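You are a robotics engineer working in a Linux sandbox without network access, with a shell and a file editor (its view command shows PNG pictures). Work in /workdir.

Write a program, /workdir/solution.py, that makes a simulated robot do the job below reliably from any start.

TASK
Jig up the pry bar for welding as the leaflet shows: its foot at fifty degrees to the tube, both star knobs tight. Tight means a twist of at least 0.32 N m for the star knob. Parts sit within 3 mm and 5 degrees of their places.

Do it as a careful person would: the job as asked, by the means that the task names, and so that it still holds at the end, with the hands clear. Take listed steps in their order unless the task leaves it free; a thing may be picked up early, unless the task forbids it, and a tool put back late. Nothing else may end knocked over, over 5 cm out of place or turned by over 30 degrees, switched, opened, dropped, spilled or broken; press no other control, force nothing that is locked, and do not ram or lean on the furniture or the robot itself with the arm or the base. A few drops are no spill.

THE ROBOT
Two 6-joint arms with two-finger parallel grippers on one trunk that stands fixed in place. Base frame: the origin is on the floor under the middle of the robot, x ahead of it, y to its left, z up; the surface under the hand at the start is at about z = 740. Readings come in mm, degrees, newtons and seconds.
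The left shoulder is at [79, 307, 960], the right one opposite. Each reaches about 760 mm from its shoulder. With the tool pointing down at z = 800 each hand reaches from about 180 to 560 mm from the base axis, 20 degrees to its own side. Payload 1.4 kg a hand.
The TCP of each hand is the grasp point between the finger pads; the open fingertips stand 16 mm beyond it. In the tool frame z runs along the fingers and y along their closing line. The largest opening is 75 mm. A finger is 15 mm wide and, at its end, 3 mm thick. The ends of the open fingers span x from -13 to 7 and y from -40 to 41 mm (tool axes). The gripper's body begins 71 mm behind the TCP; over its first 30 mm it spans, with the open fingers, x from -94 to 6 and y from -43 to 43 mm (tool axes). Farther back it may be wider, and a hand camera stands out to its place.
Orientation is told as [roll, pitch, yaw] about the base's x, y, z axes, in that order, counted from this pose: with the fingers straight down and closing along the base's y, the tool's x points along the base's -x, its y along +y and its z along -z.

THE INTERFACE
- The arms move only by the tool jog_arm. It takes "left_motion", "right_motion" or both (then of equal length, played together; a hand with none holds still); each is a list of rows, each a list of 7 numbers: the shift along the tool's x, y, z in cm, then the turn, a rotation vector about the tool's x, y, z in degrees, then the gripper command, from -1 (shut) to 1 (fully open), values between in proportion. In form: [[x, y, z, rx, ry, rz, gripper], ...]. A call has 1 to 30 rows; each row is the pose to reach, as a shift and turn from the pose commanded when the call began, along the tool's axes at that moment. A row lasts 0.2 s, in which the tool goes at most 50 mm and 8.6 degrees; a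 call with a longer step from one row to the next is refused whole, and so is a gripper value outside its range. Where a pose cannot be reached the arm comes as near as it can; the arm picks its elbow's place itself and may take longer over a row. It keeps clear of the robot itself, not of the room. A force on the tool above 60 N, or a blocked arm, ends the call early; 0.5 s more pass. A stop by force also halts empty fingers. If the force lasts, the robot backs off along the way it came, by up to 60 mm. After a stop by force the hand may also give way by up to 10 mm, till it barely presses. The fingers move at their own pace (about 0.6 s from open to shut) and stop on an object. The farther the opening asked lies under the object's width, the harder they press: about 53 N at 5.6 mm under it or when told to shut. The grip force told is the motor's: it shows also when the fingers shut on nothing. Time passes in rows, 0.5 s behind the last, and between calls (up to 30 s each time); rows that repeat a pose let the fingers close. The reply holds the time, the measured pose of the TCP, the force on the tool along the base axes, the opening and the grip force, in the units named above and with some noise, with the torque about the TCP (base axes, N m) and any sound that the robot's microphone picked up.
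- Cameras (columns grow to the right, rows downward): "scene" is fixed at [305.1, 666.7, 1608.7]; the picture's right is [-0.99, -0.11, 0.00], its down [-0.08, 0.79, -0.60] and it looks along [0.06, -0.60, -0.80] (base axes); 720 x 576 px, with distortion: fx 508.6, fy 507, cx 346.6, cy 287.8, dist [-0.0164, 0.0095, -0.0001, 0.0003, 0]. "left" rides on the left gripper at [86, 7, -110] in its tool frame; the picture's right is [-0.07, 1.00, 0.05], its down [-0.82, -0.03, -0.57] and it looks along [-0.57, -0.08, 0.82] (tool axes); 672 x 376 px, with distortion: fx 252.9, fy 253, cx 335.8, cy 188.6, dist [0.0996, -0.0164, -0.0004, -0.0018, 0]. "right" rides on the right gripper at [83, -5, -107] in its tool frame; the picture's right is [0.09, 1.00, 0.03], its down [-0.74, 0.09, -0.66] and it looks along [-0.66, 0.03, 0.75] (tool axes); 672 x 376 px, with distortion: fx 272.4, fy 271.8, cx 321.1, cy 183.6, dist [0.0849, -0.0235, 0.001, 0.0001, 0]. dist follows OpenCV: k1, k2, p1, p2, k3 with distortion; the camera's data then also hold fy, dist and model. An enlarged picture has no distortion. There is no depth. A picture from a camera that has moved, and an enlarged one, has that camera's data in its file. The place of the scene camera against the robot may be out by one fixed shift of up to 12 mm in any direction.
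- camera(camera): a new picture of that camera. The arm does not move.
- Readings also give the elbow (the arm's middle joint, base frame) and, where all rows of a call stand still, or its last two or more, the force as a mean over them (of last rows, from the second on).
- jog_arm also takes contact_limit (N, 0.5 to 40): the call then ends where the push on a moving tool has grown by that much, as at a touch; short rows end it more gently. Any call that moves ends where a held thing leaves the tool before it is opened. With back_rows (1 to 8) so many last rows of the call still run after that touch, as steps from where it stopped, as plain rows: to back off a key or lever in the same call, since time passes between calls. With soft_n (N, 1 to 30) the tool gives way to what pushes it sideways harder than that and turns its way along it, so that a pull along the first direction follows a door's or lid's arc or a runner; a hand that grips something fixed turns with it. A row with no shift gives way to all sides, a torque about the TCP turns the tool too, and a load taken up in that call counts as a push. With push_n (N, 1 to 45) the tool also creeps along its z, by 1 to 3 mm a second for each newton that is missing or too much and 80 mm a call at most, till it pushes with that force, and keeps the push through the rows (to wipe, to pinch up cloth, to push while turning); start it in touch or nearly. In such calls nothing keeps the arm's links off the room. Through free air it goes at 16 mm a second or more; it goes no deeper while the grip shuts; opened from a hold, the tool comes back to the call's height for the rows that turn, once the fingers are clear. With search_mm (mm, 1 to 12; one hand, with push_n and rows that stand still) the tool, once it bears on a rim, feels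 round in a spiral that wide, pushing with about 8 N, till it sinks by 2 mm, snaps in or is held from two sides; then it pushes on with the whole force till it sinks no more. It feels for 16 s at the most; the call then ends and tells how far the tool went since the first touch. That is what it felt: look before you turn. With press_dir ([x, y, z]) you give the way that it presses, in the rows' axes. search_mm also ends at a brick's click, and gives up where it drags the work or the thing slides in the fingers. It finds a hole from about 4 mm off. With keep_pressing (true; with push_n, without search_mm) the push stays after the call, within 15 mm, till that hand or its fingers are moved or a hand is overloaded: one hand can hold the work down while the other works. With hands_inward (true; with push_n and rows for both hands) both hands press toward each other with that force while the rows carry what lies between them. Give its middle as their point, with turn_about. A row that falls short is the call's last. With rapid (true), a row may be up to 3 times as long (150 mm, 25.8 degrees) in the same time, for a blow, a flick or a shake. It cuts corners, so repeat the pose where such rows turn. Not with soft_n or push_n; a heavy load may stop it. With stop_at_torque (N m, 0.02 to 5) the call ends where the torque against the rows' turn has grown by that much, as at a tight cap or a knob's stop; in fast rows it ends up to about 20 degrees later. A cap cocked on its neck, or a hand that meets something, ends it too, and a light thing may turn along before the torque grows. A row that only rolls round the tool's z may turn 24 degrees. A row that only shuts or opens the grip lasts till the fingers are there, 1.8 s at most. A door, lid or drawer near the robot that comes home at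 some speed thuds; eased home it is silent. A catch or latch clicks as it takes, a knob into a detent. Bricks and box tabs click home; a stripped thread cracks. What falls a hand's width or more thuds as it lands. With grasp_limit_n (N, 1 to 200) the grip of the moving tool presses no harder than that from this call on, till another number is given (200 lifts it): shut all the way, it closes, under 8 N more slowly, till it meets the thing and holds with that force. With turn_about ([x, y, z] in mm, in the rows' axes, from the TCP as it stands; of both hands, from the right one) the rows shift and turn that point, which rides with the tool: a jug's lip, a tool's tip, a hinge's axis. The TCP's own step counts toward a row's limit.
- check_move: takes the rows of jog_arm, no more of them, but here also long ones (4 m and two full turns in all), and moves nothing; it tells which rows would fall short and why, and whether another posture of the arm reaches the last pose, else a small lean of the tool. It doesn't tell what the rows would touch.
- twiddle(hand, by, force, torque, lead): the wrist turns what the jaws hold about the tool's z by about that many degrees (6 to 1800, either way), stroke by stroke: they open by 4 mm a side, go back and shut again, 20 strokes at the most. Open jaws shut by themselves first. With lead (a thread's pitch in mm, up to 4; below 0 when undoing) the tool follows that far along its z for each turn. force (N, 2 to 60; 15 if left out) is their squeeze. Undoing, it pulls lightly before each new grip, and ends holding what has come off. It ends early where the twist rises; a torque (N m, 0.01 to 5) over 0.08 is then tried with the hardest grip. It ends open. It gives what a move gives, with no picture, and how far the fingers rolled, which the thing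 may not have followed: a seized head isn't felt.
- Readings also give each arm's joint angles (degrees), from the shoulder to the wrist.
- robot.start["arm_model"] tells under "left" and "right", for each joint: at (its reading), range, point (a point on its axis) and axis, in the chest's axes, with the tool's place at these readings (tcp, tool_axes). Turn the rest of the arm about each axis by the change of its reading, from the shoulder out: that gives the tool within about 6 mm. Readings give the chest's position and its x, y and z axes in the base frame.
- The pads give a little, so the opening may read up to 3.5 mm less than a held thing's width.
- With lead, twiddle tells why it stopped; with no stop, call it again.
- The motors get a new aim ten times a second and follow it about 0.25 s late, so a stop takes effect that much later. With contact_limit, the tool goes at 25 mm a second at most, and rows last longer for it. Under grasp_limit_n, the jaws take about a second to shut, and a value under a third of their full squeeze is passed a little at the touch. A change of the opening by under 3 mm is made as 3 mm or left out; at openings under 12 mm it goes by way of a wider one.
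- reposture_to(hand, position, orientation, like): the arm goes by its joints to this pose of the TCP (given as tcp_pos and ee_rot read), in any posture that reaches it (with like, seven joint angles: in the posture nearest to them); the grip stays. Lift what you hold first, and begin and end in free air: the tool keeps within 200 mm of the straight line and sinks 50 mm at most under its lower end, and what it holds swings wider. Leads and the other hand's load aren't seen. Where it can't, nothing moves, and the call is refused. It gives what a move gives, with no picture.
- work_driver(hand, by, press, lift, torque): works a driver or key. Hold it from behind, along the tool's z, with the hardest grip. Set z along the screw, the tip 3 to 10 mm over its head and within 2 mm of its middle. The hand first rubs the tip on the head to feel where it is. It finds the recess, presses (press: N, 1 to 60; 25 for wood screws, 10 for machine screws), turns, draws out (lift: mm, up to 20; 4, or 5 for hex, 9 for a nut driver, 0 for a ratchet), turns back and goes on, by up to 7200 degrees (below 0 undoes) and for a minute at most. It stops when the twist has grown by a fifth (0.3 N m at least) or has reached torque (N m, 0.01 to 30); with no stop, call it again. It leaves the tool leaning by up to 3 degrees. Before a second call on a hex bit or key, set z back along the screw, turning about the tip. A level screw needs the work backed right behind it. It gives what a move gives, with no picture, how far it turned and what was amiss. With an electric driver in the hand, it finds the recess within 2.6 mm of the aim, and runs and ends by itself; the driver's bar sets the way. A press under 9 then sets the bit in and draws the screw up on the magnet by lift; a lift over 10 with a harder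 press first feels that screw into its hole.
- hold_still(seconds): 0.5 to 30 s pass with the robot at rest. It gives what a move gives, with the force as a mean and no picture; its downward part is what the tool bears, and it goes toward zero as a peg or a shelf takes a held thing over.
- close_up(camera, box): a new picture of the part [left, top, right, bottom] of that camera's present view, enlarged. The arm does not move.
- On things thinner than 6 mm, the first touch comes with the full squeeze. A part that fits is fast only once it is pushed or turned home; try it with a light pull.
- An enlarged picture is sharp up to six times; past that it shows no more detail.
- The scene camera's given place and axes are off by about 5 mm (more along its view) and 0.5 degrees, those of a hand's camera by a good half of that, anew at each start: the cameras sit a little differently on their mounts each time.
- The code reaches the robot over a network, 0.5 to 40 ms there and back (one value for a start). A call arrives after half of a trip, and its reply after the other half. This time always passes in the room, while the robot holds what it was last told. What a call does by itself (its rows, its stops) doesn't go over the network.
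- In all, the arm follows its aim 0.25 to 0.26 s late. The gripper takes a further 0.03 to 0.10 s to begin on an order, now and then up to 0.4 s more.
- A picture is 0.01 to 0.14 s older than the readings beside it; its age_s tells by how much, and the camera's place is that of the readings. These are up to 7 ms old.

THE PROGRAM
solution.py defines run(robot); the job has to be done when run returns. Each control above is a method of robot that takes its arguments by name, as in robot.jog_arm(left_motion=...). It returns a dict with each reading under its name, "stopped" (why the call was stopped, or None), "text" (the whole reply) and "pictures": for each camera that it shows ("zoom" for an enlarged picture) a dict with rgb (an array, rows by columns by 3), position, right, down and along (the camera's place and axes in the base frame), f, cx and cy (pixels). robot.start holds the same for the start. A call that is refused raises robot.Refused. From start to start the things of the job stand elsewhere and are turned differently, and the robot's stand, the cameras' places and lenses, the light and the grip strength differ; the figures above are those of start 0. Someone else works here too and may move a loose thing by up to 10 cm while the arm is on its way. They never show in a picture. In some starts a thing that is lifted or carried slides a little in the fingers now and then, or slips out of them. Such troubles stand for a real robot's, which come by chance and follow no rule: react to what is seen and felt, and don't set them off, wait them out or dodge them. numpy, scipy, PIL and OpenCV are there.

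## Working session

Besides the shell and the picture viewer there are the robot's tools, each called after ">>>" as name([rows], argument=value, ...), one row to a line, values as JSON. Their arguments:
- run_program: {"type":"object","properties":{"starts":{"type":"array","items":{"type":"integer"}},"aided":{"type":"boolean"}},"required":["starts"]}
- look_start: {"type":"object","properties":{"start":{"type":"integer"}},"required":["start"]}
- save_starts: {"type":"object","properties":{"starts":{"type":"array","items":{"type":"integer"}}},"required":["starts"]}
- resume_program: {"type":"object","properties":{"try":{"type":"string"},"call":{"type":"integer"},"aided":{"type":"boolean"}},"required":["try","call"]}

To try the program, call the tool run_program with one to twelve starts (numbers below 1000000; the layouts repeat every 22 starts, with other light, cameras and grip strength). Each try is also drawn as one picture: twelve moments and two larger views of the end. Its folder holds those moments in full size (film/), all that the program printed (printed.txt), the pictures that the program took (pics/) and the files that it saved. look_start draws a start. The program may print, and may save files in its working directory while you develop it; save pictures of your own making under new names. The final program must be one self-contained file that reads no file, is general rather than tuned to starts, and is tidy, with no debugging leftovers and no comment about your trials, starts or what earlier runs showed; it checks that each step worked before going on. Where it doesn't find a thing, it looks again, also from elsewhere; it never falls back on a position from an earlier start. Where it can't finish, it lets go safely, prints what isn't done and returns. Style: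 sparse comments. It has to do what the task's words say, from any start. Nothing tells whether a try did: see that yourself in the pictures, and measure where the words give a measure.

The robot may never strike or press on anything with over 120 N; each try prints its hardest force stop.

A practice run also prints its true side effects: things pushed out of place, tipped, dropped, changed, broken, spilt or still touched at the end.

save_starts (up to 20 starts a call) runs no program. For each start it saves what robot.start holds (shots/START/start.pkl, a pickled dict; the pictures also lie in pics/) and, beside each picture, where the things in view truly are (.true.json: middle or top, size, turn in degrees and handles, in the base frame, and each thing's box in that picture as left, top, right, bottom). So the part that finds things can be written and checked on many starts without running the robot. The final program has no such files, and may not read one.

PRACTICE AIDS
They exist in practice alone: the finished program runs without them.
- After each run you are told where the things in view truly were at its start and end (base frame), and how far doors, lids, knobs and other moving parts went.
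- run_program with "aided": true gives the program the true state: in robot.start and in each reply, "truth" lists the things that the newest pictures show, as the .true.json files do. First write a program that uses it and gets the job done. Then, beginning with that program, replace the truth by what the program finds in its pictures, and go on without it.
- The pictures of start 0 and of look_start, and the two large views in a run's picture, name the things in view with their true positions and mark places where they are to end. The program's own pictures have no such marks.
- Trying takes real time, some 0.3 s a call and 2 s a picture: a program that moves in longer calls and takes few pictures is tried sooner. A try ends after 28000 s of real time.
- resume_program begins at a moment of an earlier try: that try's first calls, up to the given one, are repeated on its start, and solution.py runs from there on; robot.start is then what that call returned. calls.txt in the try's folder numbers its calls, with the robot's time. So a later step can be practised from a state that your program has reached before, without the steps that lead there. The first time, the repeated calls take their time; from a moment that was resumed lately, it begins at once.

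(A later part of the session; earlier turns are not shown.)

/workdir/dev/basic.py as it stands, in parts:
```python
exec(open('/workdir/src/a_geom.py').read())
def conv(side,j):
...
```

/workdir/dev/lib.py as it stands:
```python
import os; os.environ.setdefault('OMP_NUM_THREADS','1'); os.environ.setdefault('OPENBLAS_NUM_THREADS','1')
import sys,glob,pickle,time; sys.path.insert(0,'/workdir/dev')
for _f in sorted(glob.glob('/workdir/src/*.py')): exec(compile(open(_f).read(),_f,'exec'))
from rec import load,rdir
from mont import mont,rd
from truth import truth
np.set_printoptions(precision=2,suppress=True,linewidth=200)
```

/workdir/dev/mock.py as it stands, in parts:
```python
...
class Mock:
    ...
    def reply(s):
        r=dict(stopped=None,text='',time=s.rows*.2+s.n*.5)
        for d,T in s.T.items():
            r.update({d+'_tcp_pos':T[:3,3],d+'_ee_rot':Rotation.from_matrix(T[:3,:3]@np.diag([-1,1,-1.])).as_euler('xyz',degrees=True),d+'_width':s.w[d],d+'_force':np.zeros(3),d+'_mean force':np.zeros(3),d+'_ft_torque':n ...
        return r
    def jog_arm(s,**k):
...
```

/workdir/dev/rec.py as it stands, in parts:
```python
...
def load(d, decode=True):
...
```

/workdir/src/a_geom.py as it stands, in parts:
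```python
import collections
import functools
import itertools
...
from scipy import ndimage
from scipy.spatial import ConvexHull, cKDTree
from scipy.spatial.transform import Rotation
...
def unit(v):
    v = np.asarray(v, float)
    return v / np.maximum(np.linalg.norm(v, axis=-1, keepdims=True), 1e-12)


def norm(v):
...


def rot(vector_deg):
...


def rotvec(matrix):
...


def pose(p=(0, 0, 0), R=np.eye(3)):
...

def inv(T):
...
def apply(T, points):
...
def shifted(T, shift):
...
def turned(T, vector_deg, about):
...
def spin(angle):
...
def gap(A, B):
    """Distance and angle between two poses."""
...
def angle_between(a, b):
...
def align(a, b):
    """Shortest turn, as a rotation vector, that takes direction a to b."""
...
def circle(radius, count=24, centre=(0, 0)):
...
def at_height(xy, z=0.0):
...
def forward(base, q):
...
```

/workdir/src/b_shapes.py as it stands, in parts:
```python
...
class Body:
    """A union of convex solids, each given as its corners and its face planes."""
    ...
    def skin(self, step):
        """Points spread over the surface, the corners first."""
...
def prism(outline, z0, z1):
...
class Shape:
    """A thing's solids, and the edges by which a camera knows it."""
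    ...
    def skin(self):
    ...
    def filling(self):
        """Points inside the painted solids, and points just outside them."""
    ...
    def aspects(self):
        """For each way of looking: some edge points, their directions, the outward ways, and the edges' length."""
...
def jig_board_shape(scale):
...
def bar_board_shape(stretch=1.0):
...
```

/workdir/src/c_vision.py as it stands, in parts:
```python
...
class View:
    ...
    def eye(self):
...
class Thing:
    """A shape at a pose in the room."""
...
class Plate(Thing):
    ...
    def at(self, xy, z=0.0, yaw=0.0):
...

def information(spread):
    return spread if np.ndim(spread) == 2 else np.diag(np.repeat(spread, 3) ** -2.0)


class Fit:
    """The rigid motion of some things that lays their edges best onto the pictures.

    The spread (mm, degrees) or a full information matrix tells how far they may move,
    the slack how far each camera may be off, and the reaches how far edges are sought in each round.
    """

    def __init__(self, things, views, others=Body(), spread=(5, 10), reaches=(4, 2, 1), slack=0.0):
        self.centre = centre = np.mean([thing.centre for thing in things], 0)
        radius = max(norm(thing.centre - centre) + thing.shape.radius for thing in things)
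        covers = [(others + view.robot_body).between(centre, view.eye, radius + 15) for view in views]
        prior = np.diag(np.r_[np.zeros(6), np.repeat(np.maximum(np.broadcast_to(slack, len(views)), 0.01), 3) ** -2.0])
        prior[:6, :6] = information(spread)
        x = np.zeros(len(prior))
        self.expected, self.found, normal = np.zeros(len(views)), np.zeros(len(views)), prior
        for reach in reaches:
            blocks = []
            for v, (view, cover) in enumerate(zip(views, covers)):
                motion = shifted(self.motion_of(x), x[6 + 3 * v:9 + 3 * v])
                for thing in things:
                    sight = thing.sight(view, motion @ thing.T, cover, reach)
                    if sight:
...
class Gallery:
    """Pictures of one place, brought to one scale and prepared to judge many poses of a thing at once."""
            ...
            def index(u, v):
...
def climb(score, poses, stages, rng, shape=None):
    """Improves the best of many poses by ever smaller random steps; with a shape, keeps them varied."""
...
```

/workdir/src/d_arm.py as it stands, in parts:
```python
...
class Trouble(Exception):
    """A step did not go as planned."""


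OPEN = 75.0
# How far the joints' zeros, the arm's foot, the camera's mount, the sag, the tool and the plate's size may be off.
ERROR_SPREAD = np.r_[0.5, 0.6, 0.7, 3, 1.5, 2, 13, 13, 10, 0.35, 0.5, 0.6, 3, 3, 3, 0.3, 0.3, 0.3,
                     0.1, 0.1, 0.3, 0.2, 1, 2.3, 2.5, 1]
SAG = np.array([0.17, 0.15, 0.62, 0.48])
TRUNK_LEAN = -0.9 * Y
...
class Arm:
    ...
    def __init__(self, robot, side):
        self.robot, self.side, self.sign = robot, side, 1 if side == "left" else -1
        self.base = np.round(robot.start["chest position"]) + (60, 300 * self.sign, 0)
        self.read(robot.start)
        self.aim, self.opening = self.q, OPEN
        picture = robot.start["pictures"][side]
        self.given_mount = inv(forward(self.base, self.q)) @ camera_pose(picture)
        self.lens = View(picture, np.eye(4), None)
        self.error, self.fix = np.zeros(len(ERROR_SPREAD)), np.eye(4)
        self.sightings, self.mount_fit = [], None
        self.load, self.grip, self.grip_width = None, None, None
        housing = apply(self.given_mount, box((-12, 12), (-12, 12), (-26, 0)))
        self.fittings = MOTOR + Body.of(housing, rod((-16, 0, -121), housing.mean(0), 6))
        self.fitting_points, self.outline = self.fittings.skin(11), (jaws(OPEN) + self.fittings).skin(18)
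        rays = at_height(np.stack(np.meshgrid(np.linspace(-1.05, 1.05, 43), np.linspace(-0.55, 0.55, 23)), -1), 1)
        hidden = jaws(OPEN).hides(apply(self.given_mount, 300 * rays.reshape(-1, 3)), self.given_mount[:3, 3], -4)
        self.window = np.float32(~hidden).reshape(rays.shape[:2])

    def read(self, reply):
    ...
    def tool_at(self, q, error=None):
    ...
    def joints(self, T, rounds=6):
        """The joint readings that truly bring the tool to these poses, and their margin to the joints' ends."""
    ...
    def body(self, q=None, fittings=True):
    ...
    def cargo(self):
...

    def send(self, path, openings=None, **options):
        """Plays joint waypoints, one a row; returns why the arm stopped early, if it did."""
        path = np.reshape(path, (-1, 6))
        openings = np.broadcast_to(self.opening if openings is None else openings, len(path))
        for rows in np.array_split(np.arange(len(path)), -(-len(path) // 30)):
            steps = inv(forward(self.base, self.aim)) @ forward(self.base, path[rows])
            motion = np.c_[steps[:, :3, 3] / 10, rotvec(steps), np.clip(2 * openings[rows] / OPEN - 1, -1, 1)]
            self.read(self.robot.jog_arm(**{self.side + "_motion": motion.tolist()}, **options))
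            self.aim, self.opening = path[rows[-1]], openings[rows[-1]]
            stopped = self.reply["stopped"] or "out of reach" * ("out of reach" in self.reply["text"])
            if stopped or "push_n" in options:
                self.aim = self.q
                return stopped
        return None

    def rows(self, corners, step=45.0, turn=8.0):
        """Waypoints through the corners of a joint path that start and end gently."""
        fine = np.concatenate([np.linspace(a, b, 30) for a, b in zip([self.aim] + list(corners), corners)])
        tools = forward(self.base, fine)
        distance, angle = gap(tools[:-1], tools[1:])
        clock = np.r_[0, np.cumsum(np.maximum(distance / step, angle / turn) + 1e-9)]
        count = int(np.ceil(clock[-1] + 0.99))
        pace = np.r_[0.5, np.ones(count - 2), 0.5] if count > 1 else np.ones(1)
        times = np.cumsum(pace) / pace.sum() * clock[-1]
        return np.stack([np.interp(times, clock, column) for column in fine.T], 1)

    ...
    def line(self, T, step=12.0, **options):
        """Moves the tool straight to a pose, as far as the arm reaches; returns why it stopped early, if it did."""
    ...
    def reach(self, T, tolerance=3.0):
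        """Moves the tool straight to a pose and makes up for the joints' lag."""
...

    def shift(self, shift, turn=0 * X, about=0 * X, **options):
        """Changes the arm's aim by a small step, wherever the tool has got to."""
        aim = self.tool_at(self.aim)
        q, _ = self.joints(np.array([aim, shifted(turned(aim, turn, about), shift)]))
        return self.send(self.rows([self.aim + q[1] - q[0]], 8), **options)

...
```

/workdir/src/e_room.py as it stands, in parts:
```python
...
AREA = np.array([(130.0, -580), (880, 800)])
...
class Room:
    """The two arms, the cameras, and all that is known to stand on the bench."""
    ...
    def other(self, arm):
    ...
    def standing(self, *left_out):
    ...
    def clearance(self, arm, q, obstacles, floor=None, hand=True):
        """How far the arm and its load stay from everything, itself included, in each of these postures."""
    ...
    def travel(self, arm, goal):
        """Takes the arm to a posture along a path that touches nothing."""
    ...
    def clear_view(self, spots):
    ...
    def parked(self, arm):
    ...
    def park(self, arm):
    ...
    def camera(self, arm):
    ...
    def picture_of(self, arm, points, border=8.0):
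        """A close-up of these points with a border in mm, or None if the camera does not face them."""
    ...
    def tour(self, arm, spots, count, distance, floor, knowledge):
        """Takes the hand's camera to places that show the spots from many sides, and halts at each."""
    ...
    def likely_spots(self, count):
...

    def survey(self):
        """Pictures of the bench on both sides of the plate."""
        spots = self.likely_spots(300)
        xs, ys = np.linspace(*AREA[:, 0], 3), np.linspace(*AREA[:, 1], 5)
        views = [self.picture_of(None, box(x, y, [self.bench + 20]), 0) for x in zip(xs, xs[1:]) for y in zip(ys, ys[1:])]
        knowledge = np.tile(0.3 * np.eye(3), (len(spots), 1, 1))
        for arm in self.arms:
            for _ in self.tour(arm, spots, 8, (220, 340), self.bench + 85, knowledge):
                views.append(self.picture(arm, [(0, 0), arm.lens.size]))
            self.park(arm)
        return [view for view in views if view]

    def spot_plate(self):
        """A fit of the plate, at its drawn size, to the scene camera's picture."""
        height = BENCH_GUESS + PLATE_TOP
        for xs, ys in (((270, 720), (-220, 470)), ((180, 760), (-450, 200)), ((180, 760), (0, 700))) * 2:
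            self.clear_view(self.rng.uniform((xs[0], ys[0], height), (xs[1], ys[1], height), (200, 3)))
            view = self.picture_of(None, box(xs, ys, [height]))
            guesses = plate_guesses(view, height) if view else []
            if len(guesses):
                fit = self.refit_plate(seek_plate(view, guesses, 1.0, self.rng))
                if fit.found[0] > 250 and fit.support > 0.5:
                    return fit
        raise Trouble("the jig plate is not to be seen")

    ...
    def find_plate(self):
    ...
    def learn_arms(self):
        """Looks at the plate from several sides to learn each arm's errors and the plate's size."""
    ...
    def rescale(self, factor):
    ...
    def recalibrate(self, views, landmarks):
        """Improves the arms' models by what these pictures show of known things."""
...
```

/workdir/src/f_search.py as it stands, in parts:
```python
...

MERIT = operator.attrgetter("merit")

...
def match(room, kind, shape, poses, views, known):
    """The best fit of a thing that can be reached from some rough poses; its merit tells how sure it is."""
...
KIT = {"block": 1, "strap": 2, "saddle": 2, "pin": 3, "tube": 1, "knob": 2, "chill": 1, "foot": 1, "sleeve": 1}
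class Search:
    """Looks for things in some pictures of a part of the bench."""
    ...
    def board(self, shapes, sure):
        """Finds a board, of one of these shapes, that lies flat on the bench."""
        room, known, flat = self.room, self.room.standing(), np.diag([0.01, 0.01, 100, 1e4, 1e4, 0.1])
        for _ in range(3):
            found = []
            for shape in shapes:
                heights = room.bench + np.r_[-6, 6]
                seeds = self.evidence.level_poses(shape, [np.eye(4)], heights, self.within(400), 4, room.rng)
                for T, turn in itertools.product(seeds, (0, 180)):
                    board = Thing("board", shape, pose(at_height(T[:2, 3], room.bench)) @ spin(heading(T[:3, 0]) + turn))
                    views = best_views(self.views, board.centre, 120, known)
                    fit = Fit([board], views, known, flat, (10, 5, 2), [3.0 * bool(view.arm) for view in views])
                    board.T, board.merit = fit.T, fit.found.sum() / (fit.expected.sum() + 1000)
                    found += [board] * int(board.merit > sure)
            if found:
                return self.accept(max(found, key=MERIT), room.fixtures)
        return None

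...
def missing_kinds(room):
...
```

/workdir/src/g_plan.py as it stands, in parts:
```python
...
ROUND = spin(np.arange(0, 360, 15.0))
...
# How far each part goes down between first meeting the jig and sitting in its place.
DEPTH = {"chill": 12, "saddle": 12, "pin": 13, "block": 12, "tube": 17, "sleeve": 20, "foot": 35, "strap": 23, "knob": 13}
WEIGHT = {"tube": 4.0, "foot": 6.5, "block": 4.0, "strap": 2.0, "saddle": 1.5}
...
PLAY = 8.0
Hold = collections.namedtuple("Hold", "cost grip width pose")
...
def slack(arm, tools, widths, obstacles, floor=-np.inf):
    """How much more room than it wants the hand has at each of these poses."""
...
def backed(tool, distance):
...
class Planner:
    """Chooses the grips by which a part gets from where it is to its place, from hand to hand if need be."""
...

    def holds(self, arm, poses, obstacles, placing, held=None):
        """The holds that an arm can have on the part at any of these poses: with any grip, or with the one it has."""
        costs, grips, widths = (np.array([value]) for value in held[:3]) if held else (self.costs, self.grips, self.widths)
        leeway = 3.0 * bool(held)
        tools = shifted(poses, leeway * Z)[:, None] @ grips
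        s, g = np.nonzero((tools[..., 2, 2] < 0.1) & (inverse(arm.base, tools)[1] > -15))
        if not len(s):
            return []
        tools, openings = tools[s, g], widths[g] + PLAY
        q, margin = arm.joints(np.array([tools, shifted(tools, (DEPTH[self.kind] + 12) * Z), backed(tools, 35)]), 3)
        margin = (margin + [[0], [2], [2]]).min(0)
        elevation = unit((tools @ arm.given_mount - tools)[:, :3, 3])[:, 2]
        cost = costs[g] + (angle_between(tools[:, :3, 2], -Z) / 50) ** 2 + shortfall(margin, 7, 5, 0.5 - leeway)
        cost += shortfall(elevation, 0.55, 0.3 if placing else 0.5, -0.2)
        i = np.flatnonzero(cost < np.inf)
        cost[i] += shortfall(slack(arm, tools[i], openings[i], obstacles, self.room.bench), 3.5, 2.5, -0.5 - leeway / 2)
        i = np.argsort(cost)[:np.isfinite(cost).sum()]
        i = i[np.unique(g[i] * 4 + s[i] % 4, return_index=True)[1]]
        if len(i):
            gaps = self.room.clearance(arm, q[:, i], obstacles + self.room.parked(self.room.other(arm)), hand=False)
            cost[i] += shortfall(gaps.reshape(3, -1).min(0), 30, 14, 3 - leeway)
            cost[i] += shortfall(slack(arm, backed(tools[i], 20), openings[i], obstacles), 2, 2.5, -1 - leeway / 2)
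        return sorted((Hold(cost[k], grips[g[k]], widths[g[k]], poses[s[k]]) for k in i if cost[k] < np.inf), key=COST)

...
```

```bash
cd /workdir && cat runs/028*/log.txt | cut -c1-260
```

```text
 718  844  [(783.0, -89.0), (819.0, 155.0)] 81.1 78.7 [0.0, -4.6, -0.3] [0.76, 0.02, 0.32]
 720  845  [(783.0, -89.0), (819.0, 152.0)] 78.5 75.7 [-3.3, -4.8, 0.4] [0.87, -0.11, 0.32]
 722  846  [(783.0, -89.0), (819.0, 149.0)] 75.8 72.7 [-3.8, -5.9, 0.3] [0.77, -0.01, 0.46]
 724  847  [(783.0, -89.0), (819.0, 147.0)] 73.0 69.7 [-5.1, -4.7, -0.7] [0.86, -0.17, 0.53]
 726  848  [(783.0, -89.0), (819.0, 144.0)] 70.3 66.7 [-3.6, -5.9, 0.5] [0.68, -0.17, 0.54]
 728  849  [(783.0, -89.0), (819.0, 141.0)] 67.5 63.7 [5.8, -2.7, -0.1] [0.44, 0.1, 0.53]
 730  850  [(783.0, -89.0), (819.0, 138.0)] 64.6 60.7 [-4.0, -6.8, -0.2] [0.8, -0.09, 0.58]
 732  851  [(783.0, -89.0), (819.0, 136.0)] 61.6 57.7 [-5.3, -6.9, -0.6] [1.02, -0.35, 0.64]
 734  852  [(783.0, -89.0), (819.0, 133.0)] 58.9 54.7 [7.0, -4.6, 1.4] [0.69, 0.44, 0.73]
 736  853  [(783.0, -89.0), (819.0, 131.0)] 56.3 51.7 [5.4, -1.2, 0.5] [0.21, 0.16, 0.64]
 738  854  [(783.0, -89.0), (819.0, 128.0)] 53.6 48.7 [0.3, -4.4, 1.2] [0.76, -0.18, 0.67]
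 740  855  [(783.0, -89.0), (819.0, 125.0)] 50.8 45.7 [-1.7, -3.9, 0.6] [0.47, -0.06, 0.79]
 742  856  [(783.0, -89.0), (819.0, 122.0)] 47.8 42.7 [2.7, -4.1, -0.2] [0.57, -0.07, 0.79]
 744  857  [(783.0, -89.0), (819.0, 119.0)] 44.9 39.7 [-6.5, -6.7, 0.3] [0.86, -0.61, 0.87]
 746  858  [(783.0, -89.0), (819.0, 117.0)] 42.6 36.7 [-3.4, -4.3, 0.6] [0.18, 0.1, 0.91]
 748  859  [(783.0, -89.0), (819.0, 114.0)] 39.3 33.7 [-1.4, -3.3, 0.5] [0.36, -0.08, 1.02]
 750  860  [(783.0, -89.0), (819.0, 112.0)] 36.9 30.7 [-0.8, -3.3, 0.0] [0.27, 0.14, 0.95]
 752  861  [(783.0, -89.0), (819.0, 109.0)] 33.8 27.7 [-4.4, -4.8, -0.1] [0.42, -0.19, 1.03]
 754  862  [(783.0, -89.0), (819.0, 106.0)] 31.1 24.7 [-2.1, -4.6, 0.2] [0.38, 0.03, 1.1]
 756  863  [(783.0, -89.0), (819.0, 103.0)] 28.0 21.7 [-5.2, -5.1, -0.3] [0.56, -0.38, 1.14]
 758  864  [(783.0, -89.0), (819.0, 101.0)] 25.8 18.7 [1.7, -3.1, -0.2] [0.35, 0.3, 1.24]
 760  865  [(783.0, -89.0), (819.0, 99.0)] 23.3 15.7 [-0.3, -4.2, -0.8] [0.37, 0.28, 1.23]
 762  866  [(783.0, -89.0), (819.0, 95.0)] 20.1 12.7 [-2.8, -5.0, 0.1] [0.39, 0.1, 1.27]
 764  867  [(783.0, -89.0), (819.0, 93.0)] 17.9 9.7 [0.6, -4.0, 0.3] [0.26, 0.76, 1.32]
 766  868  [(783.0, -89.0), (819.0, 90.0)] 14.9 6.7 [-6.6, -5.1, -0.2] [0.57, -0.55, 1.5]
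 768  869  [(783.0, -89.0), (819.0, 88.0)] 12.5 3.7 [-2.2, -5.0, -0.4] [0.55, 0.15, 1.51]
 768  869 END cpu 2 mem 156 12
```

```bash
cd /workdir
df -h /workdir | tail -1; du -sh runs runs/024_start56/*; cat dev/sv.py | head -30; cat runs/02[34]*/log.txt | grep -E "aimed|pressed|MISFIT|grasped" | cut -c1-200
```

```text
/dev/vda        252G  6.3G   75G   8% /
4.6G	runs
from lib import *
from rec import *
class Stub: pass
def survey(d):
    """Room, views and truth (in the room's frame) of a recorded survey."""
    D=pickle.load(open(d+'/survey.pkl','rb')); L=load(d,False); r=Stub(); r.start=dict(L[0][2],pictures={k:dict(p,rgb=cv2.imdecode(p['rgb'],1)) for k,p in L[0][2]['pictures'].items()})
    R=Room(r); R.scene.T=D['scene']; R.plate=Plate(*D['plate']); R.fixtures=[R.plate,Thing('leaflet',leaflet_shape(D.get('lscale',1)),D['leaflet'])]; R.leaflet=R.fixtures[1]; R.bench=R.plate.T[2,3]-PLATE_TOP*R.plate.scale
    for a,s in zip(R.arms,D['arms']): a.error=s['error'] if len(s['error'])==len(ERROR_SPREAD) else a.error; a.sightings=s['sightings']
    for a in R.arms: a.calibrate(R.plate.T[:3,3])
    V=[]
    for v in D['views']:
        for a,q,w in zip(R.arms,v['qs'],v['ws']): a.q,a.width=q,w
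        arm={a.side:a for a in R.arms}.get(v['side'])
        w=View(dict(v,rgb=cv2.imdecode(v['png'],1)),R.camera(arm).T,sum((a.body(fittings=a is not arm) for a in R.arms),TRUNK)); w.tag=v['tag']; w.arm=arm; V.append(w)
        if arm: w.q,w.width=arm.q,arm.width
    fs=[]
    for a in R.arms:
        a.note_fingers([v for v in V if v.tag=='finger' and v.arm is a and v.width>70]); a.error*=0; a.calibrate(R.plate.T[:3,3],.015); fs.append(a.calibrate(R.plate.T[:3,3],.015))
    R.fs=np.array(fs)*R.plate.scale*400; R.rescale(np.mean(fs))
    for v in V: v.T=v.arm.tool_at(v.q)@v.arm.mount() if v.arm else R.scene.T
    T=[]
    for _,_,r in L[::-1]:
        for t in r.get('truth',[]):
            if not any(o['name']==t['name'] and norm(np.subtract(o['centre'],t['centre']))<12 for o in T): T.append(dict(t))
    pl=[t for t in T if t['name']=='jig plate'][0]; s=pl['size'][0]/400
    M=R.plate.T@inv(pose(np.add(pl['centre'],[0,0,-15.7*s]))@spin(pl['yaw']))
    K={'stop pin':'pin','tube saddle':'saddle','clamp strap':'strap','copper chill block':'chill','angle block':'block','handle tube':'tube','steel sleeve':'sleeve','forged bar foot':'foot','star knob':'knob'}
    for t in T: t['c']=apply(M,t['centre']); t['kind']=K.get(t['name'],t['name'])
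    R.true_scale=s
    return R,V,T
 330  391   grasped 37.2 of 38.2 [-0.1 -0.3 -1.5]
 348  407   aimed 0.9 [-0.6 -0.6 15.3] [-0.1  0.4  0. ]
 351  410   pressed 10.6/-0.2/-1 4.1/0.3/0 -0.9/1.7/3 [-0.3 -0.3 -0.5] [-3.6, 2.9, 2.7]
 356  412 MISFIT block 0.7 mm 0.3 deg [ 0.5  0.3 -0.5]
 370  431   grasped 39.2 of 38.7 [-0.1 -1.  -0.8]
 387  450   grasped 38.8 of 38.7 [ 0.4 -0.5 -0. ]
 409  478   aimed 0.5 [-0.5 -0.2 19.8] [-0.   0.4  0. ]
 413  482   pressed 16.5/-6.5/-2 8.8/-7.1/-2 3.2/-5.9/-1 -0.5/-2.9/3 [-2.4  0.1 -1.5] [0.1, -0.8, 3.3]
 418  485 MISFIT tube 1.8 mm 0.3 deg [-1.6  0.3  0.7]
 432  502   grasped 18.4 of 19.1 [-0.4  0.3 -0.1]
 453  516   aimed 0.1 [-0.   0.1 24.6] [ 0.1  0.  -0.2]
 457  520   pressed 20.5/1.2/0 13.9/1.6/1 7.8/2.5/2 0.3/2.0/3 [1.1 0.4 0.3] [3.4, 1.9, 2.8]
 462  522 MISFIT sleeve 1.4 mm 2.8 deg [-1.3 -0.4 -0.4]
 475  540   grasped 20.8 of 21.2 [ 0.3  0.2 -0.1]
 490  549   aimed 0.6 [-0.1 -0.4 39.1] [-0.9 -0.2 -0.3]
 496  555   pressed 34.0/-0.7/-4 25.3/-2.4/-4 19.2/-1.5/-3 13.1/-0.5/-4 4.8/-1.8/-3 -1.0/-0.6/-2 [ 0.3 -0.1 -1.3] [-2.2, 0.6, -2.1]
 501  557 MISFIT foot 0.8 mm 0.8 deg [ 0.1 -0.7 -0.4]
 510  569   grasped 21.2 of 21.5 [-0.3  0.3  0.3]
 526  583   aimed 0.4 [ 0.1 -0.3 25.2] [ 0.1 -0.  -0.2]
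 530  587   pressed 20.8/-2.0/0 14.8/-1.1/-1 8.0/-0.8/-0 0.8/-1.0/-1 [0.5 0.2 0.8] [-0.8, 0.4, -0.6]
 535  589 MISFIT strap 0.7 mm 0.4 deg [ 0.2 -0.2 -0.6]
 545  601   grasped 21.2 of 21.5 [-0.1  0.4 -0.3]
 565  617   aimed 0.6 [-0.7  0.3 27.1] [ 0.1  1.1 -0. ]
 572  639   pressed 23.2/-1.8/-1 15.9/-2.4/-2 9.1/-2.0/-1 4.2/0.1/5 2.8/5.2/12 0.3/0.0/10 [ 4.4 -1.9  0.1] [8.1, 2.3, 10.5]
 577  641 MISFIT strap 0.5 mm 2.1 deg [ 0.  -0.1  0.5]
```

```bash
cd /workdir && python - <<'E'
def sub(p,a,b):
    s=open(p).read(); assert s.count(a)==1,(p,a,s.count(a)); open(p,'w').write(s.replace(a,b))
sub('src/d_arm.py','''    """A step did not go as planned."""
''','''    """A step did not go as planned."""


class Lost(Trouble):
    def __init__(self, part):
        super().__init__(f"the {part.kind} is not where it was")
        self.part = part
''')
sub('src/d_arm.py',"        self.load, self.grip, self.grip_width = None, None, None\n","        self.load, self.grip = None, None\n")
s=open('src/d_arm.py').read()
a=s.index("    def send(self"); b=s.index("    def rows(self")
s=s[:a]+'''    def play(self, path, **options):
        steps = inv(forward(self.base, self.aim)) @ forward(self.base, path)
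        motion = np.c_[steps[:, :3, 3] / 10, rotvec(steps), np.full(len(path), 2 * self.opening / OPEN - 1)]
        try:
            self.read(self.robot.jog_arm(**{self.side + "_motion": motion.tolist()}, **options))
        except self.robot.Refused as refusal:
            raise Trouble(f"a move of the {self.side} arm was refused: {refusal}") from None
        stopped = self.reply["stopped"] or "out of reach" * ("out of reach" in self.reply["text"])
        self.aim = self.q if stopped else path[-1]
        return stopped

    def send(self, path, **options):
        """Plays joint waypoints, one a row; returns why the arm stopped early, if it did."""
        path = np.reshape(path, (-1, 6))
        for rows in np.array_split(path, -(-len(path) // 30)):
            if stopped := self.play(rows, **options):
                break
        if stopped and self.load:
            self.play([self.aim] * 4)
        if self.load and self.width < 2.5:
            raise Lost(self.unload())
        return stopped

    def unload(self):
        part, self.load = self.load, None
        part.T = self.tool @ self.grip
        return part

'''+s[b:]
a=s.index("    def shift(self")
s=s[:a]+'''    def displaced(self, shift, turn, about):
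        """The arm's aim changed by small steps, wherever the tool has got to."""
        aim = self.tool_at(self.aim)
        return self.aim + self.joints(shifted(turned(aim, turn, about), shift))[0] - self.joints(aim)[0]

    def shift(self, shift, turn=0 * X, about=0 * X):
        return self.send(self.rows([self.displaced(shift, turn, about)], 8))

    def open(self, opening):
        self.opening = min(opening, OPEN)
        self.send(self.aim)
'''
open('src/d_arm.py','w').write(s)

sub('src/c_vision.py','''    the slack how far each camera may be off, and the reaches how far edges are sought in each round.
''','''    the slack how far each camera may be off, the doubt by what share their size may be off,
    and the reaches how far edges are sought in each round.
''')
sub('src/c_vision.py',"reaches=(4, 2, 1), slack=0.0):","reaches=(4, 2, 1), slack=0.0, doubt=0.0):")
sub('src/c_vision.py','''        prior = np.diag(np.r_[np.zeros(6), np.repeat(np.maximum(np.broadcast_to(slack, len(views)), 0.01), 3) ** -2.0])
        prior[:6, :6] = information(spread)
''','''        prior = block_diag(information(spread), *[
            np.linalg.inv((loose ** 2 + 1e-4) * np.eye(3) + doubt ** 2 * np.outer(view.eye - centre, view.eye - centre))
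            for view, loose in zip(views, np.broadcast_to(slack, len(views)))])
''')
sub('src/a_geom.py',"from scipy.spatial import ConvexHull","from scipy.linalg import block_diag\nfrom scipy.spatial import ConvexHull")
sub('src/c_vision.py','''def information(spread):''','''FLAT = np.diag([0.01, 0.01, 100, 1e4, 1e4, 0.1])


def information(spread):''')
sub('src/f_search.py',"room, known, flat = self.room, self.room.standing(), np.diag([0.01, 0.01, 100, 1e4, 1e4, 0.1])","room, known = self.room, self.room.standing()")
sub('src/f_search.py',"views, known, flat, (10, 5, 2)","views, known, FLAT, (10, 5, 2)")
sub('src/g_plan.py','"strap": 23, "knob": 13}','"strap": 23, "knob": 6}')

s=open('src/e_room.py').read()
a=s.index("    def survey(self"); b=s.index("    def spot_plate(self")
s=s[:a]+'''    def scene_pictures(self, area):
        xs, ys = (np.linspace(low, high, int((high - low) / 380) + 2) for low, high in area.T)
        return [self.picture_of(None, box(x, y, [self.bench + 20]), 0) for x in zip(xs, xs[1:]) for y in zip(ys, ys[1:])]

    def survey(self, area, spots, count, distance):
        """Pictures of an area of the bench by the scene camera, and of some spots in it by each hand's camera."""
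        self.clear_view(spots)
        views, knowledge = self.scene_pictures(area), np.tile(0.3 * np.eye(3), (len(spots), 1, 1))
        for arm in self.arms:
            for _ in self.tour(arm, spots, count, distance, self.bench + 85, knowledge):
                views.append(self.picture_of(arm, spots, 50))
            self.park(arm)
        return [view for view in views if view]

    def survey_patch(self, centre, radius, count):
        area = centre[:2] + np.array([[-radius - 50], [radius + 50]])
        spots = at_height(circle(radius * self.rng.uniform(0.1, 1, 60), 60, centre[:2]), self.bench + 25)
        return self.survey(area, spots, count, (160 + radius / 3, 340)), area

'''+s[b:]
open('src/e_room.py','w').write(s)
E
cat > src/h_hands.py <<'E'


# ---------------------------------------------------------------- handling

THREAD_PITCH, SNUG_TORQUE, FINAL_TORQUE, PROOF_TORQUE = 1.25, 0.25, 0.7, 0.5


def longest_run(flags):
    runs = [list(run) for flag, run in itertools.groupby(range(len(flags)), flags.__getitem__) if flag]
    return max(runs, key=len, default=[])


class Hands:
    """Takes parts up, hands them over and sets them in, guided by the cameras."""

    def __init__(self, room):
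        self.room = room
        self.studs = Shape([prism(circle(4, 16, spot), 0, STUD_TOP) for spot in STUDS], scale=room.plate.scale)

    def pictures(self, cameras, thing, border):
        views = [self.room.picture_of(camera, apply(thing.T, thing.shape.corners), border) for camera in cameras]
        return [view for view in views if view]

    def locate(self, part, views, spread, scene_slack):
        """Finds a part near where it is thought to be."""
        room, cover = self.room, self.room.standing(part)
        slacks = [0 if view.arm else scene_slack for view in views]

        def fit_from(T, reaches):
            return Fit([Thing(part.kind, part.shape, T)], views, cover, spread, reaches, slacks, 0.008)

        fits = [fit_from(part.T, reaches) for reaches in ((2, 1, 0.7), (5, 3, 1.5, 0.7))]
        if max(fit.support for fit in fits) < 0.75:
            gallery = Gallery(part.kind, part.shape, part.centre, views, cover)
            steps = room.rng.multivariate_normal(np.zeros(6), np.linalg.inv(information(spread)), 3000) * 2
            tried = shifted(turned(part.T, steps[:, 3:], part.centre), steps[:, :3])
            better, _ = climb(gallery.score, tried, [(12, 40, 1.2, 2), (3, 60, 0.6, 1)], room.rng, part.shape)
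            fits += [fit_from(T, (3, 1.5, 0.7)) for T in better]
        poses = np.array([fit.T for fit in fits])
        steps = np.c_[apply(poses, [part.shape.centre])[:, 0] - part.centre, rotvec(poses @ inv(part.T))]
        surprise = np.log1p((steps @ information(spread) * steps).sum(1))
        fit = fits[np.argmax([fit.support for fit in fits] - 0.04 * surprise)]
        if fit.support < 0.42:
            raise Lost(part)
        part.T = fit.T
        return fit

    def look_at(self, part, arm, spread, scene_slack=2.0):
        return self.locate(part, self.pictures([arm, None], part, 18), spread, scene_slack)

    def inspect(self, arm, scene_slack=2.0):
        """Finds how the part sits in the fingers."""
        part, axes = arm.load, np.kron(np.eye(2), arm.tool[:3, :3])
        part.T = arm.tool @ arm.grip
        firm, slid = (axes * np.power(spread, -2.0) @ axes.T for spread in ((3, 0.7, 3, 3, 8, 3), (8, 1, 8, 5, 40, 5)))
        try:
            self.look_at(part, arm, firm, scene_slack)
        except Lost:
            self.locate(part, self.pictures([arm, None], part, 45), slid, scene_slack)
        arm.grip = inv(arm.tool) @ part.T

    def jig(self):
        return [self.room.plate, Thing("studs", self.studs, self.room.plate.T)] + self.room.seated

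    def sight_jig(self, arm):
        """Corrects the arm's model, for this place only, by what its camera sees of the jig."""
        marks, views = self.jig(), self.pictures([arm], self.room.plate, 8)
        lever, centre = np.eye(6), np.mean([mark.centre for mark in marks], 0)
        lever[:3, 3:] = np.radians(np.cross(np.eye(3), arm.tool[:3, 3] - centre)).T
        spread, cover = lever.T @ information((3, 0.7)) @ lever, self.room.standing() + arm.cargo()
        fits = [Fit(marks, views, cover, spread, reaches) for reaches in ((2, 1, 0.7), (6, 3, 1.5, 0.7))]
        if max(map(SUPPORT, fits)) < 0.55:
            fits.append(Fit(marks, views, cover, spread, (16, 10, 6, 3, 1.5, 0.7)))
        fit = max(fits, key=SUPPORT)
        if fit.support < 0.45 or fit.found[0] < 100:
            return None
        arm.fix = inv(fit.motion) @ arm.fix
        return fit

    def follow_jig(self):
        """Looks whether the plate has slid on the bench; returns the scene camera's picture of it."""
        marks, views = self.jig(), self.pictures([None], self.room.plate, 10)
        fit = max((Fit(marks, views, self.room.standing(), FLAT, reaches)
                   for reaches in ((2, 1), (8, 4, 2, 1), (25, 15, 8, 4, 2, 1))), key=SUPPORT)
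        corners = apply(marks[0].T, marks[0].shape.corners)
        if fit.support > 0.45 and fit.found[0] > 250 and norm(apply(fit.motion, corners) - corners).max() > 1:
            for mark in marks:
                mark.T = fit.motion @ mark.T
        return views

    def go_near(self, arm, tool, way, distance):
        """Travels to a pose that lies as much of this distance short of the given one as the arm can reach."""
        q, margin = arm.joints(shifted(tool, np.outer(np.linspace(distance, 0, 8), way)))
        self.room.travel(arm, q[np.minimum(margin, 2).argmax()])

    def withdraw(self, arm, opening):
        arm.open(opening)
        arm.line(backed(arm.tool, 45))

    def grasp(self, arm, part, grip, width, obstacles):
        """Brings the open jaws round the part, looking again on the way, and shuts them."""
        tool = part.T @ grip
        plays = PLAY + np.arange(16, -1, -2)
        spare = slack(arm, np.tile(tool, (len(plays), 1, 1)), width + plays, obstacles, self.room.bench)
        opening = width + plays[np.minimum(spare + 2, plays / 2).argmax()]
        self.go_near(arm, backed(tool, 30), -tool[:3, 2], 35)
        arm.open(opening)
        for distance in (18, 0):
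            self.look_at(part, arm, (4, 3) if distance else (1.5, 1))
            shift, turn = gap(part.T @ grip, tool)
            if shift > 10 or turn > 8:
                raise Trouble(f"the {part.kind} lies otherwise than it seemed")
            arm.reach(backed(part.T @ grip, distance), 3 if distance else 0.8)
        if gap(arm.tool, part.T @ grip)[0] > 4:
            self.withdraw(arm, opening)
            raise Trouble(f"something keeps the fingers from the {part.kind}")
        arm.open(0)
        if abs(arm.width - width + 1) > 6:
            self.withdraw(arm, max(opening, arm.width + PLAY))
            raise Trouble(f"the jaws missed the {part.kind}")
        arm.load, arm.grip = part, inv(arm.tool) @ part.T
        arm.grip[1, 3] = inv(grip)[1, 3]

    def pick(self, arm, part, hold):
        self.room.park(self.room.other(arm))
        self.grasp(arm, part, inv(part.T) @ hold.pose @ hold.grip, hold.width, self.room.standing(part))
        arm.reach(shifted(arm.tool, (DEPTH[part.kind] + 15) * Z), 10)
        self.inspect(arm)

    def let_go(self, arm):
        arm.unload()
        self.withdraw(arm, arm.width + PLAY + 1.5)

    def hand_over(self, giver, grip, width, meeting):
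        room, part = self.room, giver.load
        taker = room.other(giver)
        posture = giver.joints(meeting @ inv(giver.grip))[0]
        if room.clearance(giver, posture, taker.body())[0] < 35:
            room.park(taker)
        room.travel(giver, posture)
        self.inspect(giver)
        if gap(part.T @ grip, meeting @ grip)[1] > 10:
            raise Trouble(f"the {part.kind} has turned in the fingers")
        self.grasp(taker, part, grip, width, giver.body())
        self.let_go(giver)
        self.inspect(taker)

    def aim(self, arm, goal, depth):
        """Brings the part down to just over its place, looking after each step."""
        part = arm.load
        for attempt, height in enumerate(depth + np.r_[9, 6.5, 5, 4, 3, 3, 3, 3]):
            sighted = self.sight_jig(arm)
            if attempt < 2:
                self.inspect(arm, 0.3 if sighted else 2.0)
            part.T = arm.tool @ arm.grip
            shift, turn = apply(goal, part.shape.centre) + height * Z - part.centre, rotvec(goal @ inv(part.T))
            miss = norm(apply(part.T - goal, part.shape.corners)[:, :2]).mean()
            if attempt and miss < 0.4 + 0.1 * attempt and shift[2] > -5:
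                break
            arm.shift(shift * (0.7 if attempt > 1 else 1), turn * (attempt < 3), part.centre)

    def lower(self, arm, goal, beyond=1.5, wiggles=0):
        """Lowers the load to a pose, wiggling it where it sticks; returns how high over the pose it stays."""
        def lag():
            return (arm.tool - arm.tool_at(arm.aim))[2, 3]

        ring, free_lag = np.vstack([at_height(circle(1, 6))] * 2 + [0 * X]), lag()
        for _ in range(30):
            off, push = apply(arm.tool @ arm.grip - goal, arm.load.shape.centre), lag() - free_lag
            if push < 3 and off[2] - push > -beyond:
                sideways = np.clip(0.6 * (norm(off[:2]) - 0.6), 0, 0.7) * unit(off * (1, 1, 0))
                arm.shift(-sideways - min(3.5, off[2] - push + beyond + 0.5) * Z)
            elif off[2] > 1.8 and wiggles:
                wiggles -= 1
                turns = np.vstack([1.5 * ring[:6], ring[6:, 1:2] * 2.5 * Z])
                arm.send(arm.displaced(2 * ring, turns * min(40 / arm.load.shape.radius, 1), (arm.tool @ arm.grip)[:3, 3]))
            else:
                break
        return off[2]

    def seat(self, arm, goal):
        """Sets the load into its place; where it does not go in, tries a little nearer and farther."""
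        depth = DEPTH[arm.load.kind] * self.room.plate.scale
        self.room.park(self.room.other(arm))
        self.go_near(arm, shifted(goal @ inv(arm.grip), (depth + 12) * Z), Z, 10)
        for offset in (0, 1.5, -1.5, 3, -3):
            target = shifted(goal, offset * unit((goal[:3, 3] - self.room.camera(arm).eye) * (1, 1, 0)))
            self.aim(arm, target, depth)
            height = self.lower(arm, target, wiggles=2)
            if height < min(3.5, depth / 2):
                return
            arm.shift((depth + 12 - height) * Z)
        raise Trouble(f"the {arm.load.kind} does not go into its place")

    def set_down(self, arm, goal):
        self.room.park(self.room.other(arm))
        self.go_near(arm, shifted(goal @ inv(arm.grip), 15 * Z), Z, 10)
        self.lower(arm, goal, 10)
        self.let_go(arm)

    def turning_arc(self, knob, seat):
        """The arm, and its longest run of tool poses, by which a knob can be turned clockwise."""
        room, options = self.room, []
        obstacles = room.standing(knob) + TRUNK
        for arm, lean in itertools.product(room.arms, (15, 30, 40, 46)):
            grip = pose(14 * Z, rot((180 - lean) * Y)) @ pose((6 - TIP) * Z)
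            ring = seat @ spin(np.arange(360, 0, -8.0)) @ grip
            q, margin = arm.joints(np.array([ring, shifted(ring, 12 * Z), backed(ring, 35)]))
            free = (margin.min(0) > 2) & (slack(arm, ring, 50, obstacles) > 0)
            free &= room.clearance(arm, q[0], obstacles + room.parked(room.other(arm)), hand=False) > 15
            run = np.int32(longest_run(np.tile(free, 2)))
            run = run[max(len(run) - 24, 0) // 2:][:24] % len(ring)
            options.append((len(run) - lean / 6 if len(run) > 2 else -99, arm, ring[run]))
        return max(options, key=operator.itemgetter(0))[1:]

    def screw(self, knob, seat):
        """Turns a knob down its stud, stroke by stroke, until it takes the final twist."""
        arm, arc = self.turning_arc(knob, seat)
        if len(arc) < 3:
            raise Trouble("no hand can turn the knob")
        self.room.park(self.room.other(arm))
        height, opening = np.clip((inv(seat) @ knob.T)[2, 3], 0, 8), 38 * self.room.plate.scale + 12
        entry, lead = shifted(arc[len(arc) // 2], height * Z), THREAD_PITCH * 8 * (len(arc) - 1) / 360
        self.go_near(arm, backed(entry, 27), -entry[:3, 2], 15)
        arm.open(opening)
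        try:
            for distance in (15, 0):
                self.sight_jig(arm)
                arm.reach(backed(entry, distance), 1.5)
            arm.send(arm.joints(shifted(arc[len(arc) // 2::-1], height * Z))[0])
            for _ in range(int((height + 2.5) / lead) + 2):
                heights = np.maximum(height - np.linspace(0, lead, len(arc)), 0)
                q, height = arm.joints(shifted(arc, np.outer(heights, Z)))[0], heights[-1]
                if self.stroke(arm, q, seat[:3, 3]):
                    return arm
                arm.open(opening)
                arm.send(q[norm(q - arm.aim).argmin()::-1])
            raise Trouble("the knob does not get tight")
        finally:
            self.withdraw(arm, opening)

    def stroke(self, arm, q, axis):
        """Grips the knob and turns it through these postures; tells whether it has become tight."""
        arm.open(0)
        if arm.width < 28:
            raise Trouble("the jaws missed the knob")
        if not arm.send(q[1:], stop_at_torque=SNUG_TORQUE):
            return False
        rest = q[norm(q - arm.q).argmin() + 1:]
        if not len(rest) or not arm.send(arm.rows(rest[:10], turn=3.2), stop_at_torque=FINAL_TORQUE):
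            return False
        arm.shift(0 * Z, -7 * Z, axis)
        torque = arm.reply[arm.side + "_ft_torque"][2]
        arm.send(arm.q)
        return torque > PROOF_TORQUE
E
cat > src/i_job.py <<'E'


# ----------------------------------------------------------------- the job

Place = collections.namedtuple("Place", "kind spot height yaw", defaults=(0, 0))
KNOB_SEAT, KNOB_START = 45, 52
STEPS = [
    [Place("chill", CHILL_HOLE)] + [Place("saddle", hole) for hole in SADDLE_HOLES],
    [Place("pin", hole) for hole in PIN_HOLES],
    [Place("block", BLOCK_HOLES[0])],
    [Place("tube", CHILL_HOLE, 15)],
    [Place("sleeve", CHILL_HOLE, 15)],
    [Place("foot", (86.6, -74.4), 0, 50)],
    [Place("strap", stud) for stud in STUDS],
    [Place("knob", stud, KNOB_START) for stud in STUDS],
]
HELD_DOWN_BY = {"chill": "tube", "saddle": "tube", "tube": "sleeve", "strap": "knob"}


class Job:
    def __init__(self, robot):
        self.room = Room(robot)
        self.filled, self.tight = {}, set()
        self.hands, self.planners = None, {}

    def get_ready(self):
        room = self.room
        room.find_plate()
        room.rescale(np.mean(room.learn_arms()))
        self.set_up()
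        self.take_stock()

    def set_up(self):
        self.hands = Hands(self.room)
        self.planners = {kind: Planner(self.room, kind) for kind in KIT}

    def holder(self):
        return next((arm for arm in self.room.arms if arm.load), None)

    def loose_parts(self):
        return [part for part in self.room.parts if part not in self.room.seated]

    def recheck(self, parts, views):
        """Keeps those of the parts that the pictures still show."""
        room = self.room
        for part in parts:
            again = match(room, part.kind, part.shape, part.T[None], views, room.standing(part))
            part.T = again.T
            if again.merit < 0.62:
                room.parts.remove(part)

    def take_stock(self):
        """Looks over the whole bench for the boards and the parts."""
        room = self.room
        views = room.survey(AREA, room.likely_spots(300), 8, (220, 340))
        del room.fixtures[2:]
        self.recheck(self.loose_parts(), views)
        board = Search(room, views).board([jig_board_shape(room.plate.scale)], 0.45)
        room.recalibrate(views, [room.plate] + [board] * bool(board))
        search = Search(room, views)
        search.board([bar_board_shape(stretch) for stretch in (0.95, 1, 1.06)], 0.34)
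        for guess in sorted(search.parts(0.7), key=MERIT, reverse=True):
            if guess.merit > 0.4 and guess.kind in missing_kinds(room):
                self.look_round(guess.centre, 30 + guess.shape.radius / 2)

    def look_round(self, centre, radius):
        """Looks closely at a patch of the bench, for the parts that are missing."""
        views, area = self.room.survey_patch(centre, radius, 3 + (radius > 100))
        self.recheck([part for part in self.loose_parts() if norm((part.centre - centre)[:2]) < radius], views)
        Search(self.room, views, area).parts(0.68)

    def goals(self, place):
        goal = self.room.plate.at(*place[1:])
        if place.kind == "sleeve":
            goal[:2, 3] = self.filled[STEPS[3][0]].T[:2, 3]
        return goal @ (ROUND if place.kind == "knob" else self.planners[place.kind].symmetry)

    def misfit(self, part, place):
        """How far a part is from its place, in mm and degrees."""
        goals = self.goals(place)
        distance, angle = gap(goals @ pose(part.shape.centre), part.T @ pose(part.shape.centre))
        if len(goals) > 2:
            angle = angle_between(goals[:, :3, 2], part.T[:3, 2])
        return distance.min(), angle.min()

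    def sits(self, part, place):
        distance, angle = self.misfit(part, place)
        return distance < 2.2 and angle < 3.8

    def verify(self, part, place, arm=None):
        """Measures whether a part sits in its place: from where the arm is, and in doubt from more sides."""
        room, hands = self.room, self.hands
        with contextlib.suppress(Lost):
            if arm and hands.look_at(part, arm, (3, 4), 0.3 if hands.sight_jig(arm) else 2.0) and self.sits(part, place):
                return True
        spots = apply(part.T, part.shape.filling[0][:20])
        room.clear_view(spots)
        hands.follow_jig()
        views, arm = hands.pictures([None], part, 20), min(room.arms, key=lambda each: norm(each.base - part.centre))
        for _ in room.tour(arm, spots, 3, (150, 260), room.bench + 85, np.tile(0.3 * np.eye(3), (len(spots), 1, 1))):
            if hands.sight_jig(arm):
                views += hands.pictures([arm], part, 20)
        hands.locate(part, views, (4, 10), 0.3)
        return self.sits(part, place)

    def accept(self, part, place):
        """Counts a part as seated, and from now on as a landmark of the jig."""
        goals = self.goals(place)
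        goal = goals[gap(goals, part.T)[1].argmin()]
        part.T = turned(part.T, align(part.T[:3, 2], goal[:3, 2]), part.centre)
        part.T[2, 3] = goal[2, 3]
        if part.kind in ("chill", "saddle", "pin", "block", "knob"):
            part.T[:3, 3] = goal[:3, 3]
        self.filled[place] = part
        self.room.seated = list(self.filled.values())

    def vacate(self, place):
        self.filled.pop(place)
        self.tight.discard(place)
        self.room.seated = list(self.filled.values())

    def plan(self, part, goals):
        """The best way to bring a part to one of these poses, or None."""
        room, planner, holder = self.room, self.planners[part.kind], self.holder()
        obstacles = room.standing(part) + TRUNK
        ends = {arm: planner.holds(arm, goals, obstacles, True) for arm in room.arms}
        if holder:
            held = Hold(0.0, inv(holder.grip), holder.width + 1, part.T)
            ends[holder] += planner.holds(holder, goals, obstacles, True, held)
            return planner.route({holder: [held]}, ends)
        starts = {arm: planner.holds(arm, part.T @ planner.symmetry, obstacles, False) for arm in room.arms}
        return planner.route(starts, ends)

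    def take(self, part, goals, route):
        """Gets the part into a hand that can bring it to one of the goals; returns that hand and that goal."""
        if not self.holder():
            arm, hold = route.legs[0]
            self.planners[part.kind].tire_of(hold.grip)
            self.hands.pick(arm, part, hold)
        for _ in range(6):
            route = self.plan(part, goals)
            if not route:
                break
            if len(route.legs) == 1:
                return self.holder(), route.pose
            _, hold = route.legs[1]
            self.hands.hand_over(self.holder(), hold.grip, hold.width, route.pose)
        self.put_aside()
        raise Trouble(f"the {part.kind} cannot be brought to its place as it is held")

    def resting_places(self, part, rests):
        """Poses in which the part lies by itself on a board."""
        room, poses = self.room, [np.zeros((0, 4, 4))]
        R = rot(room.rng.uniform(0, 360, (400, 1)) * Z) @ np.array(rests)[room.rng.integers(len(rests), size=400), :3, :3]
        for board in room.fixtures[2:]:
            spots = apply(board.T, at_height(room.rng.uniform((-130, -75), (130, 75), (len(R), 2))))
            tried = pose(spots - R @ part.shape.centre, R)
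            tried[:, 2, 3] = board.body.high[0, 2] - (R[:, 2] @ part.shape.corners.T).min(1)
            others = room.standing(part, board) + Body(board.body.solids[1:])
            poses.append(tried[others.distance(apply(tried, part.shape.skin[::3])).min(1) > 15][:60])
        return np.concatenate(poses)

    def put_aside(self):
        """Lays down what a hand holds: on a firm face if the grip allows, else as it is held."""
        arm = self.holder()
        part, obstacles = arm.load, self.room.standing() + TRUNK
        held = Hold(0.0, inv(arm.grip), arm.width + 1, part.T)
        firm = [T for T, tilt in part.shape.rests if tilt > 12]
        hanging = [pose(R=rot(angle * Y)) @ arm.grip for angle in (180, 160)]
        for rests in (firm, [T for T, _ in part.shape.rests], hanging):
            holds = self.planners[part.kind].holds(arm, self.resting_places(part, rests), obstacles, True, held)
            if holds:
                return self.hands.set_down(arm, holds[0].pose)
        raise Trouble(f"there is no place to lay the {part.kind} down")

    def fit_one(self, places):
        """Fills one of these places."""
        room, hands, holder = self.room, self.hands, self.holder()
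        parts = [holder.load] if holder else self.loose_parts()
        pairs = [(part, place) for place in places for part in parts if part.kind == place.kind]
        options = [(route, part, place) for part, place in pairs if (route := self.plan(part, self.goals(place)))]
        if not options:
            self.put_aside() if holder else self.take_stock()
            raise Trouble(f"no {places[0].kind} " + ("can be brought to its place" if pairs else "is to be seen"))
        route, part, place = min(options, key=lambda option: option[0].cost)
        arm, goal = self.take(part, self.goals(place), route)
        # The tube goes in a little short of the end pin and then slides up to it.
        short = 2.0 * (part.kind == "tube") * room.plate.T[:3, 0]
        hands.seat(arm, shifted(goal, short))
        if short.any():
            arm.shift(-1.5 * short)
        hands.let_go(arm)
        if not self.verify(part, place, arm):
            raise Trouble("the {} sits {:.1f} mm and {:.1f} degrees off".format(part.kind, *self.misfit(part, place)))
        self.accept(part, place)

    def tighten(self, place):
        knob, seat = self.filled[place], place._replace(height=KNOB_SEAT)
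        self.room.seated.remove(knob)
        try:
            arm = self.hands.screw(knob, self.goals(seat)[0])
            self.hands.look_at(knob, arm, np.diag([1, 1, 0.05, 1, 1, 0.003]))
            if not self.verify(knob, seat, arm):
                raise Trouble("the knob binds before it is down on its strap")
            self.accept(knob, seat)
            self.filled[place] = self.filled.pop(seat)
            self.tight.add(place)
        finally:
            self.room.seated = list(self.filled.values())

    def review(self):
        """Looks whether all that was seated still sits in its place."""
        room, views = self.room, self.hands.follow_jig()
        for place, part in list(self.filled.items()):
            fit = Fit([part], views, room.standing(part), FLAT, (3, 1.5, 1))
            shift = norm(apply(fit.motion, part.centre) - part.centre)
            if part.kind != "knob" and fit.expected.sum() > 0.4 * part.shape.aspects[3].mean():
                if fit.support < 0.35 or shift > 1.8:
                    self.vacate(place)
                    if self.verify(part, place):
                        self.accept(part, place)

    def recover(self, trouble):
        if isinstance(trouble, Lost) and trouble.part not in self.room.seated:
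            if self.holder():
                self.put_aside()
            self.room.parts.remove(trouble.part)
            self.look_round(trouble.part.centre, 100 + trouble.part.shape.radius / 2)

    def advance(self):
        """Does the next thing that the leaflet asks for; tells whether there was one."""
        if not self.holder():
            self.review()
        for step in STEPS:
            places = [place for place in step if place not in self.filled]
            if any(HELD_DOWN_BY.get(place.kind) == other.kind for place in places for other in self.filled):
                return False
            if places:
                self.fit_one(places)
                return True
        for place in STEPS[-1]:
            if place not in self.tight:
                self.tighten(place)
                return True
        return False

    def work(self):
        trouble, setbacks = None, collections.Counter()
        while max(setbacks.values(), default=0) < 10:
            try:
                last, trouble = trouble, None
                self.recover(last)
                if not self.advance():
                    return
            except Trouble as caught:
                trouble = caught
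                print(f"Setback: {trouble}.")
                setbacks[len(self.filled) + len(self.tight)] += 1
E
python - <<'E'
def sub(p,a,b):
    s=open(p).read(); assert s.count(a)==1,(p,a,s.count(a)); open(p,'w').write(s.replace(a,b))
import os; os.chdir('/workdir')
sub('src/a_geom.py',"import functools","import contextlib\nimport functools")
sub('src/f_search.py','MERIT = operator.attrgetter("merit")','MERIT, SUPPORT = operator.attrgetter("merit"), operator.attrgetter("support")')
sub('src/g_plan.py','''    def holds(self, arm, poses''','''    def tire_of(self, grip):
        """Makes a grip and its like dearer, so that a repeated attempt comes to use another."""
        distance, angle = gap(self.grips, grip)
        self.costs = self.costs + 1.0 * (distance + angle < 20)

    def holds(self, arm, poses''')
E
```

```text
(no output)
```

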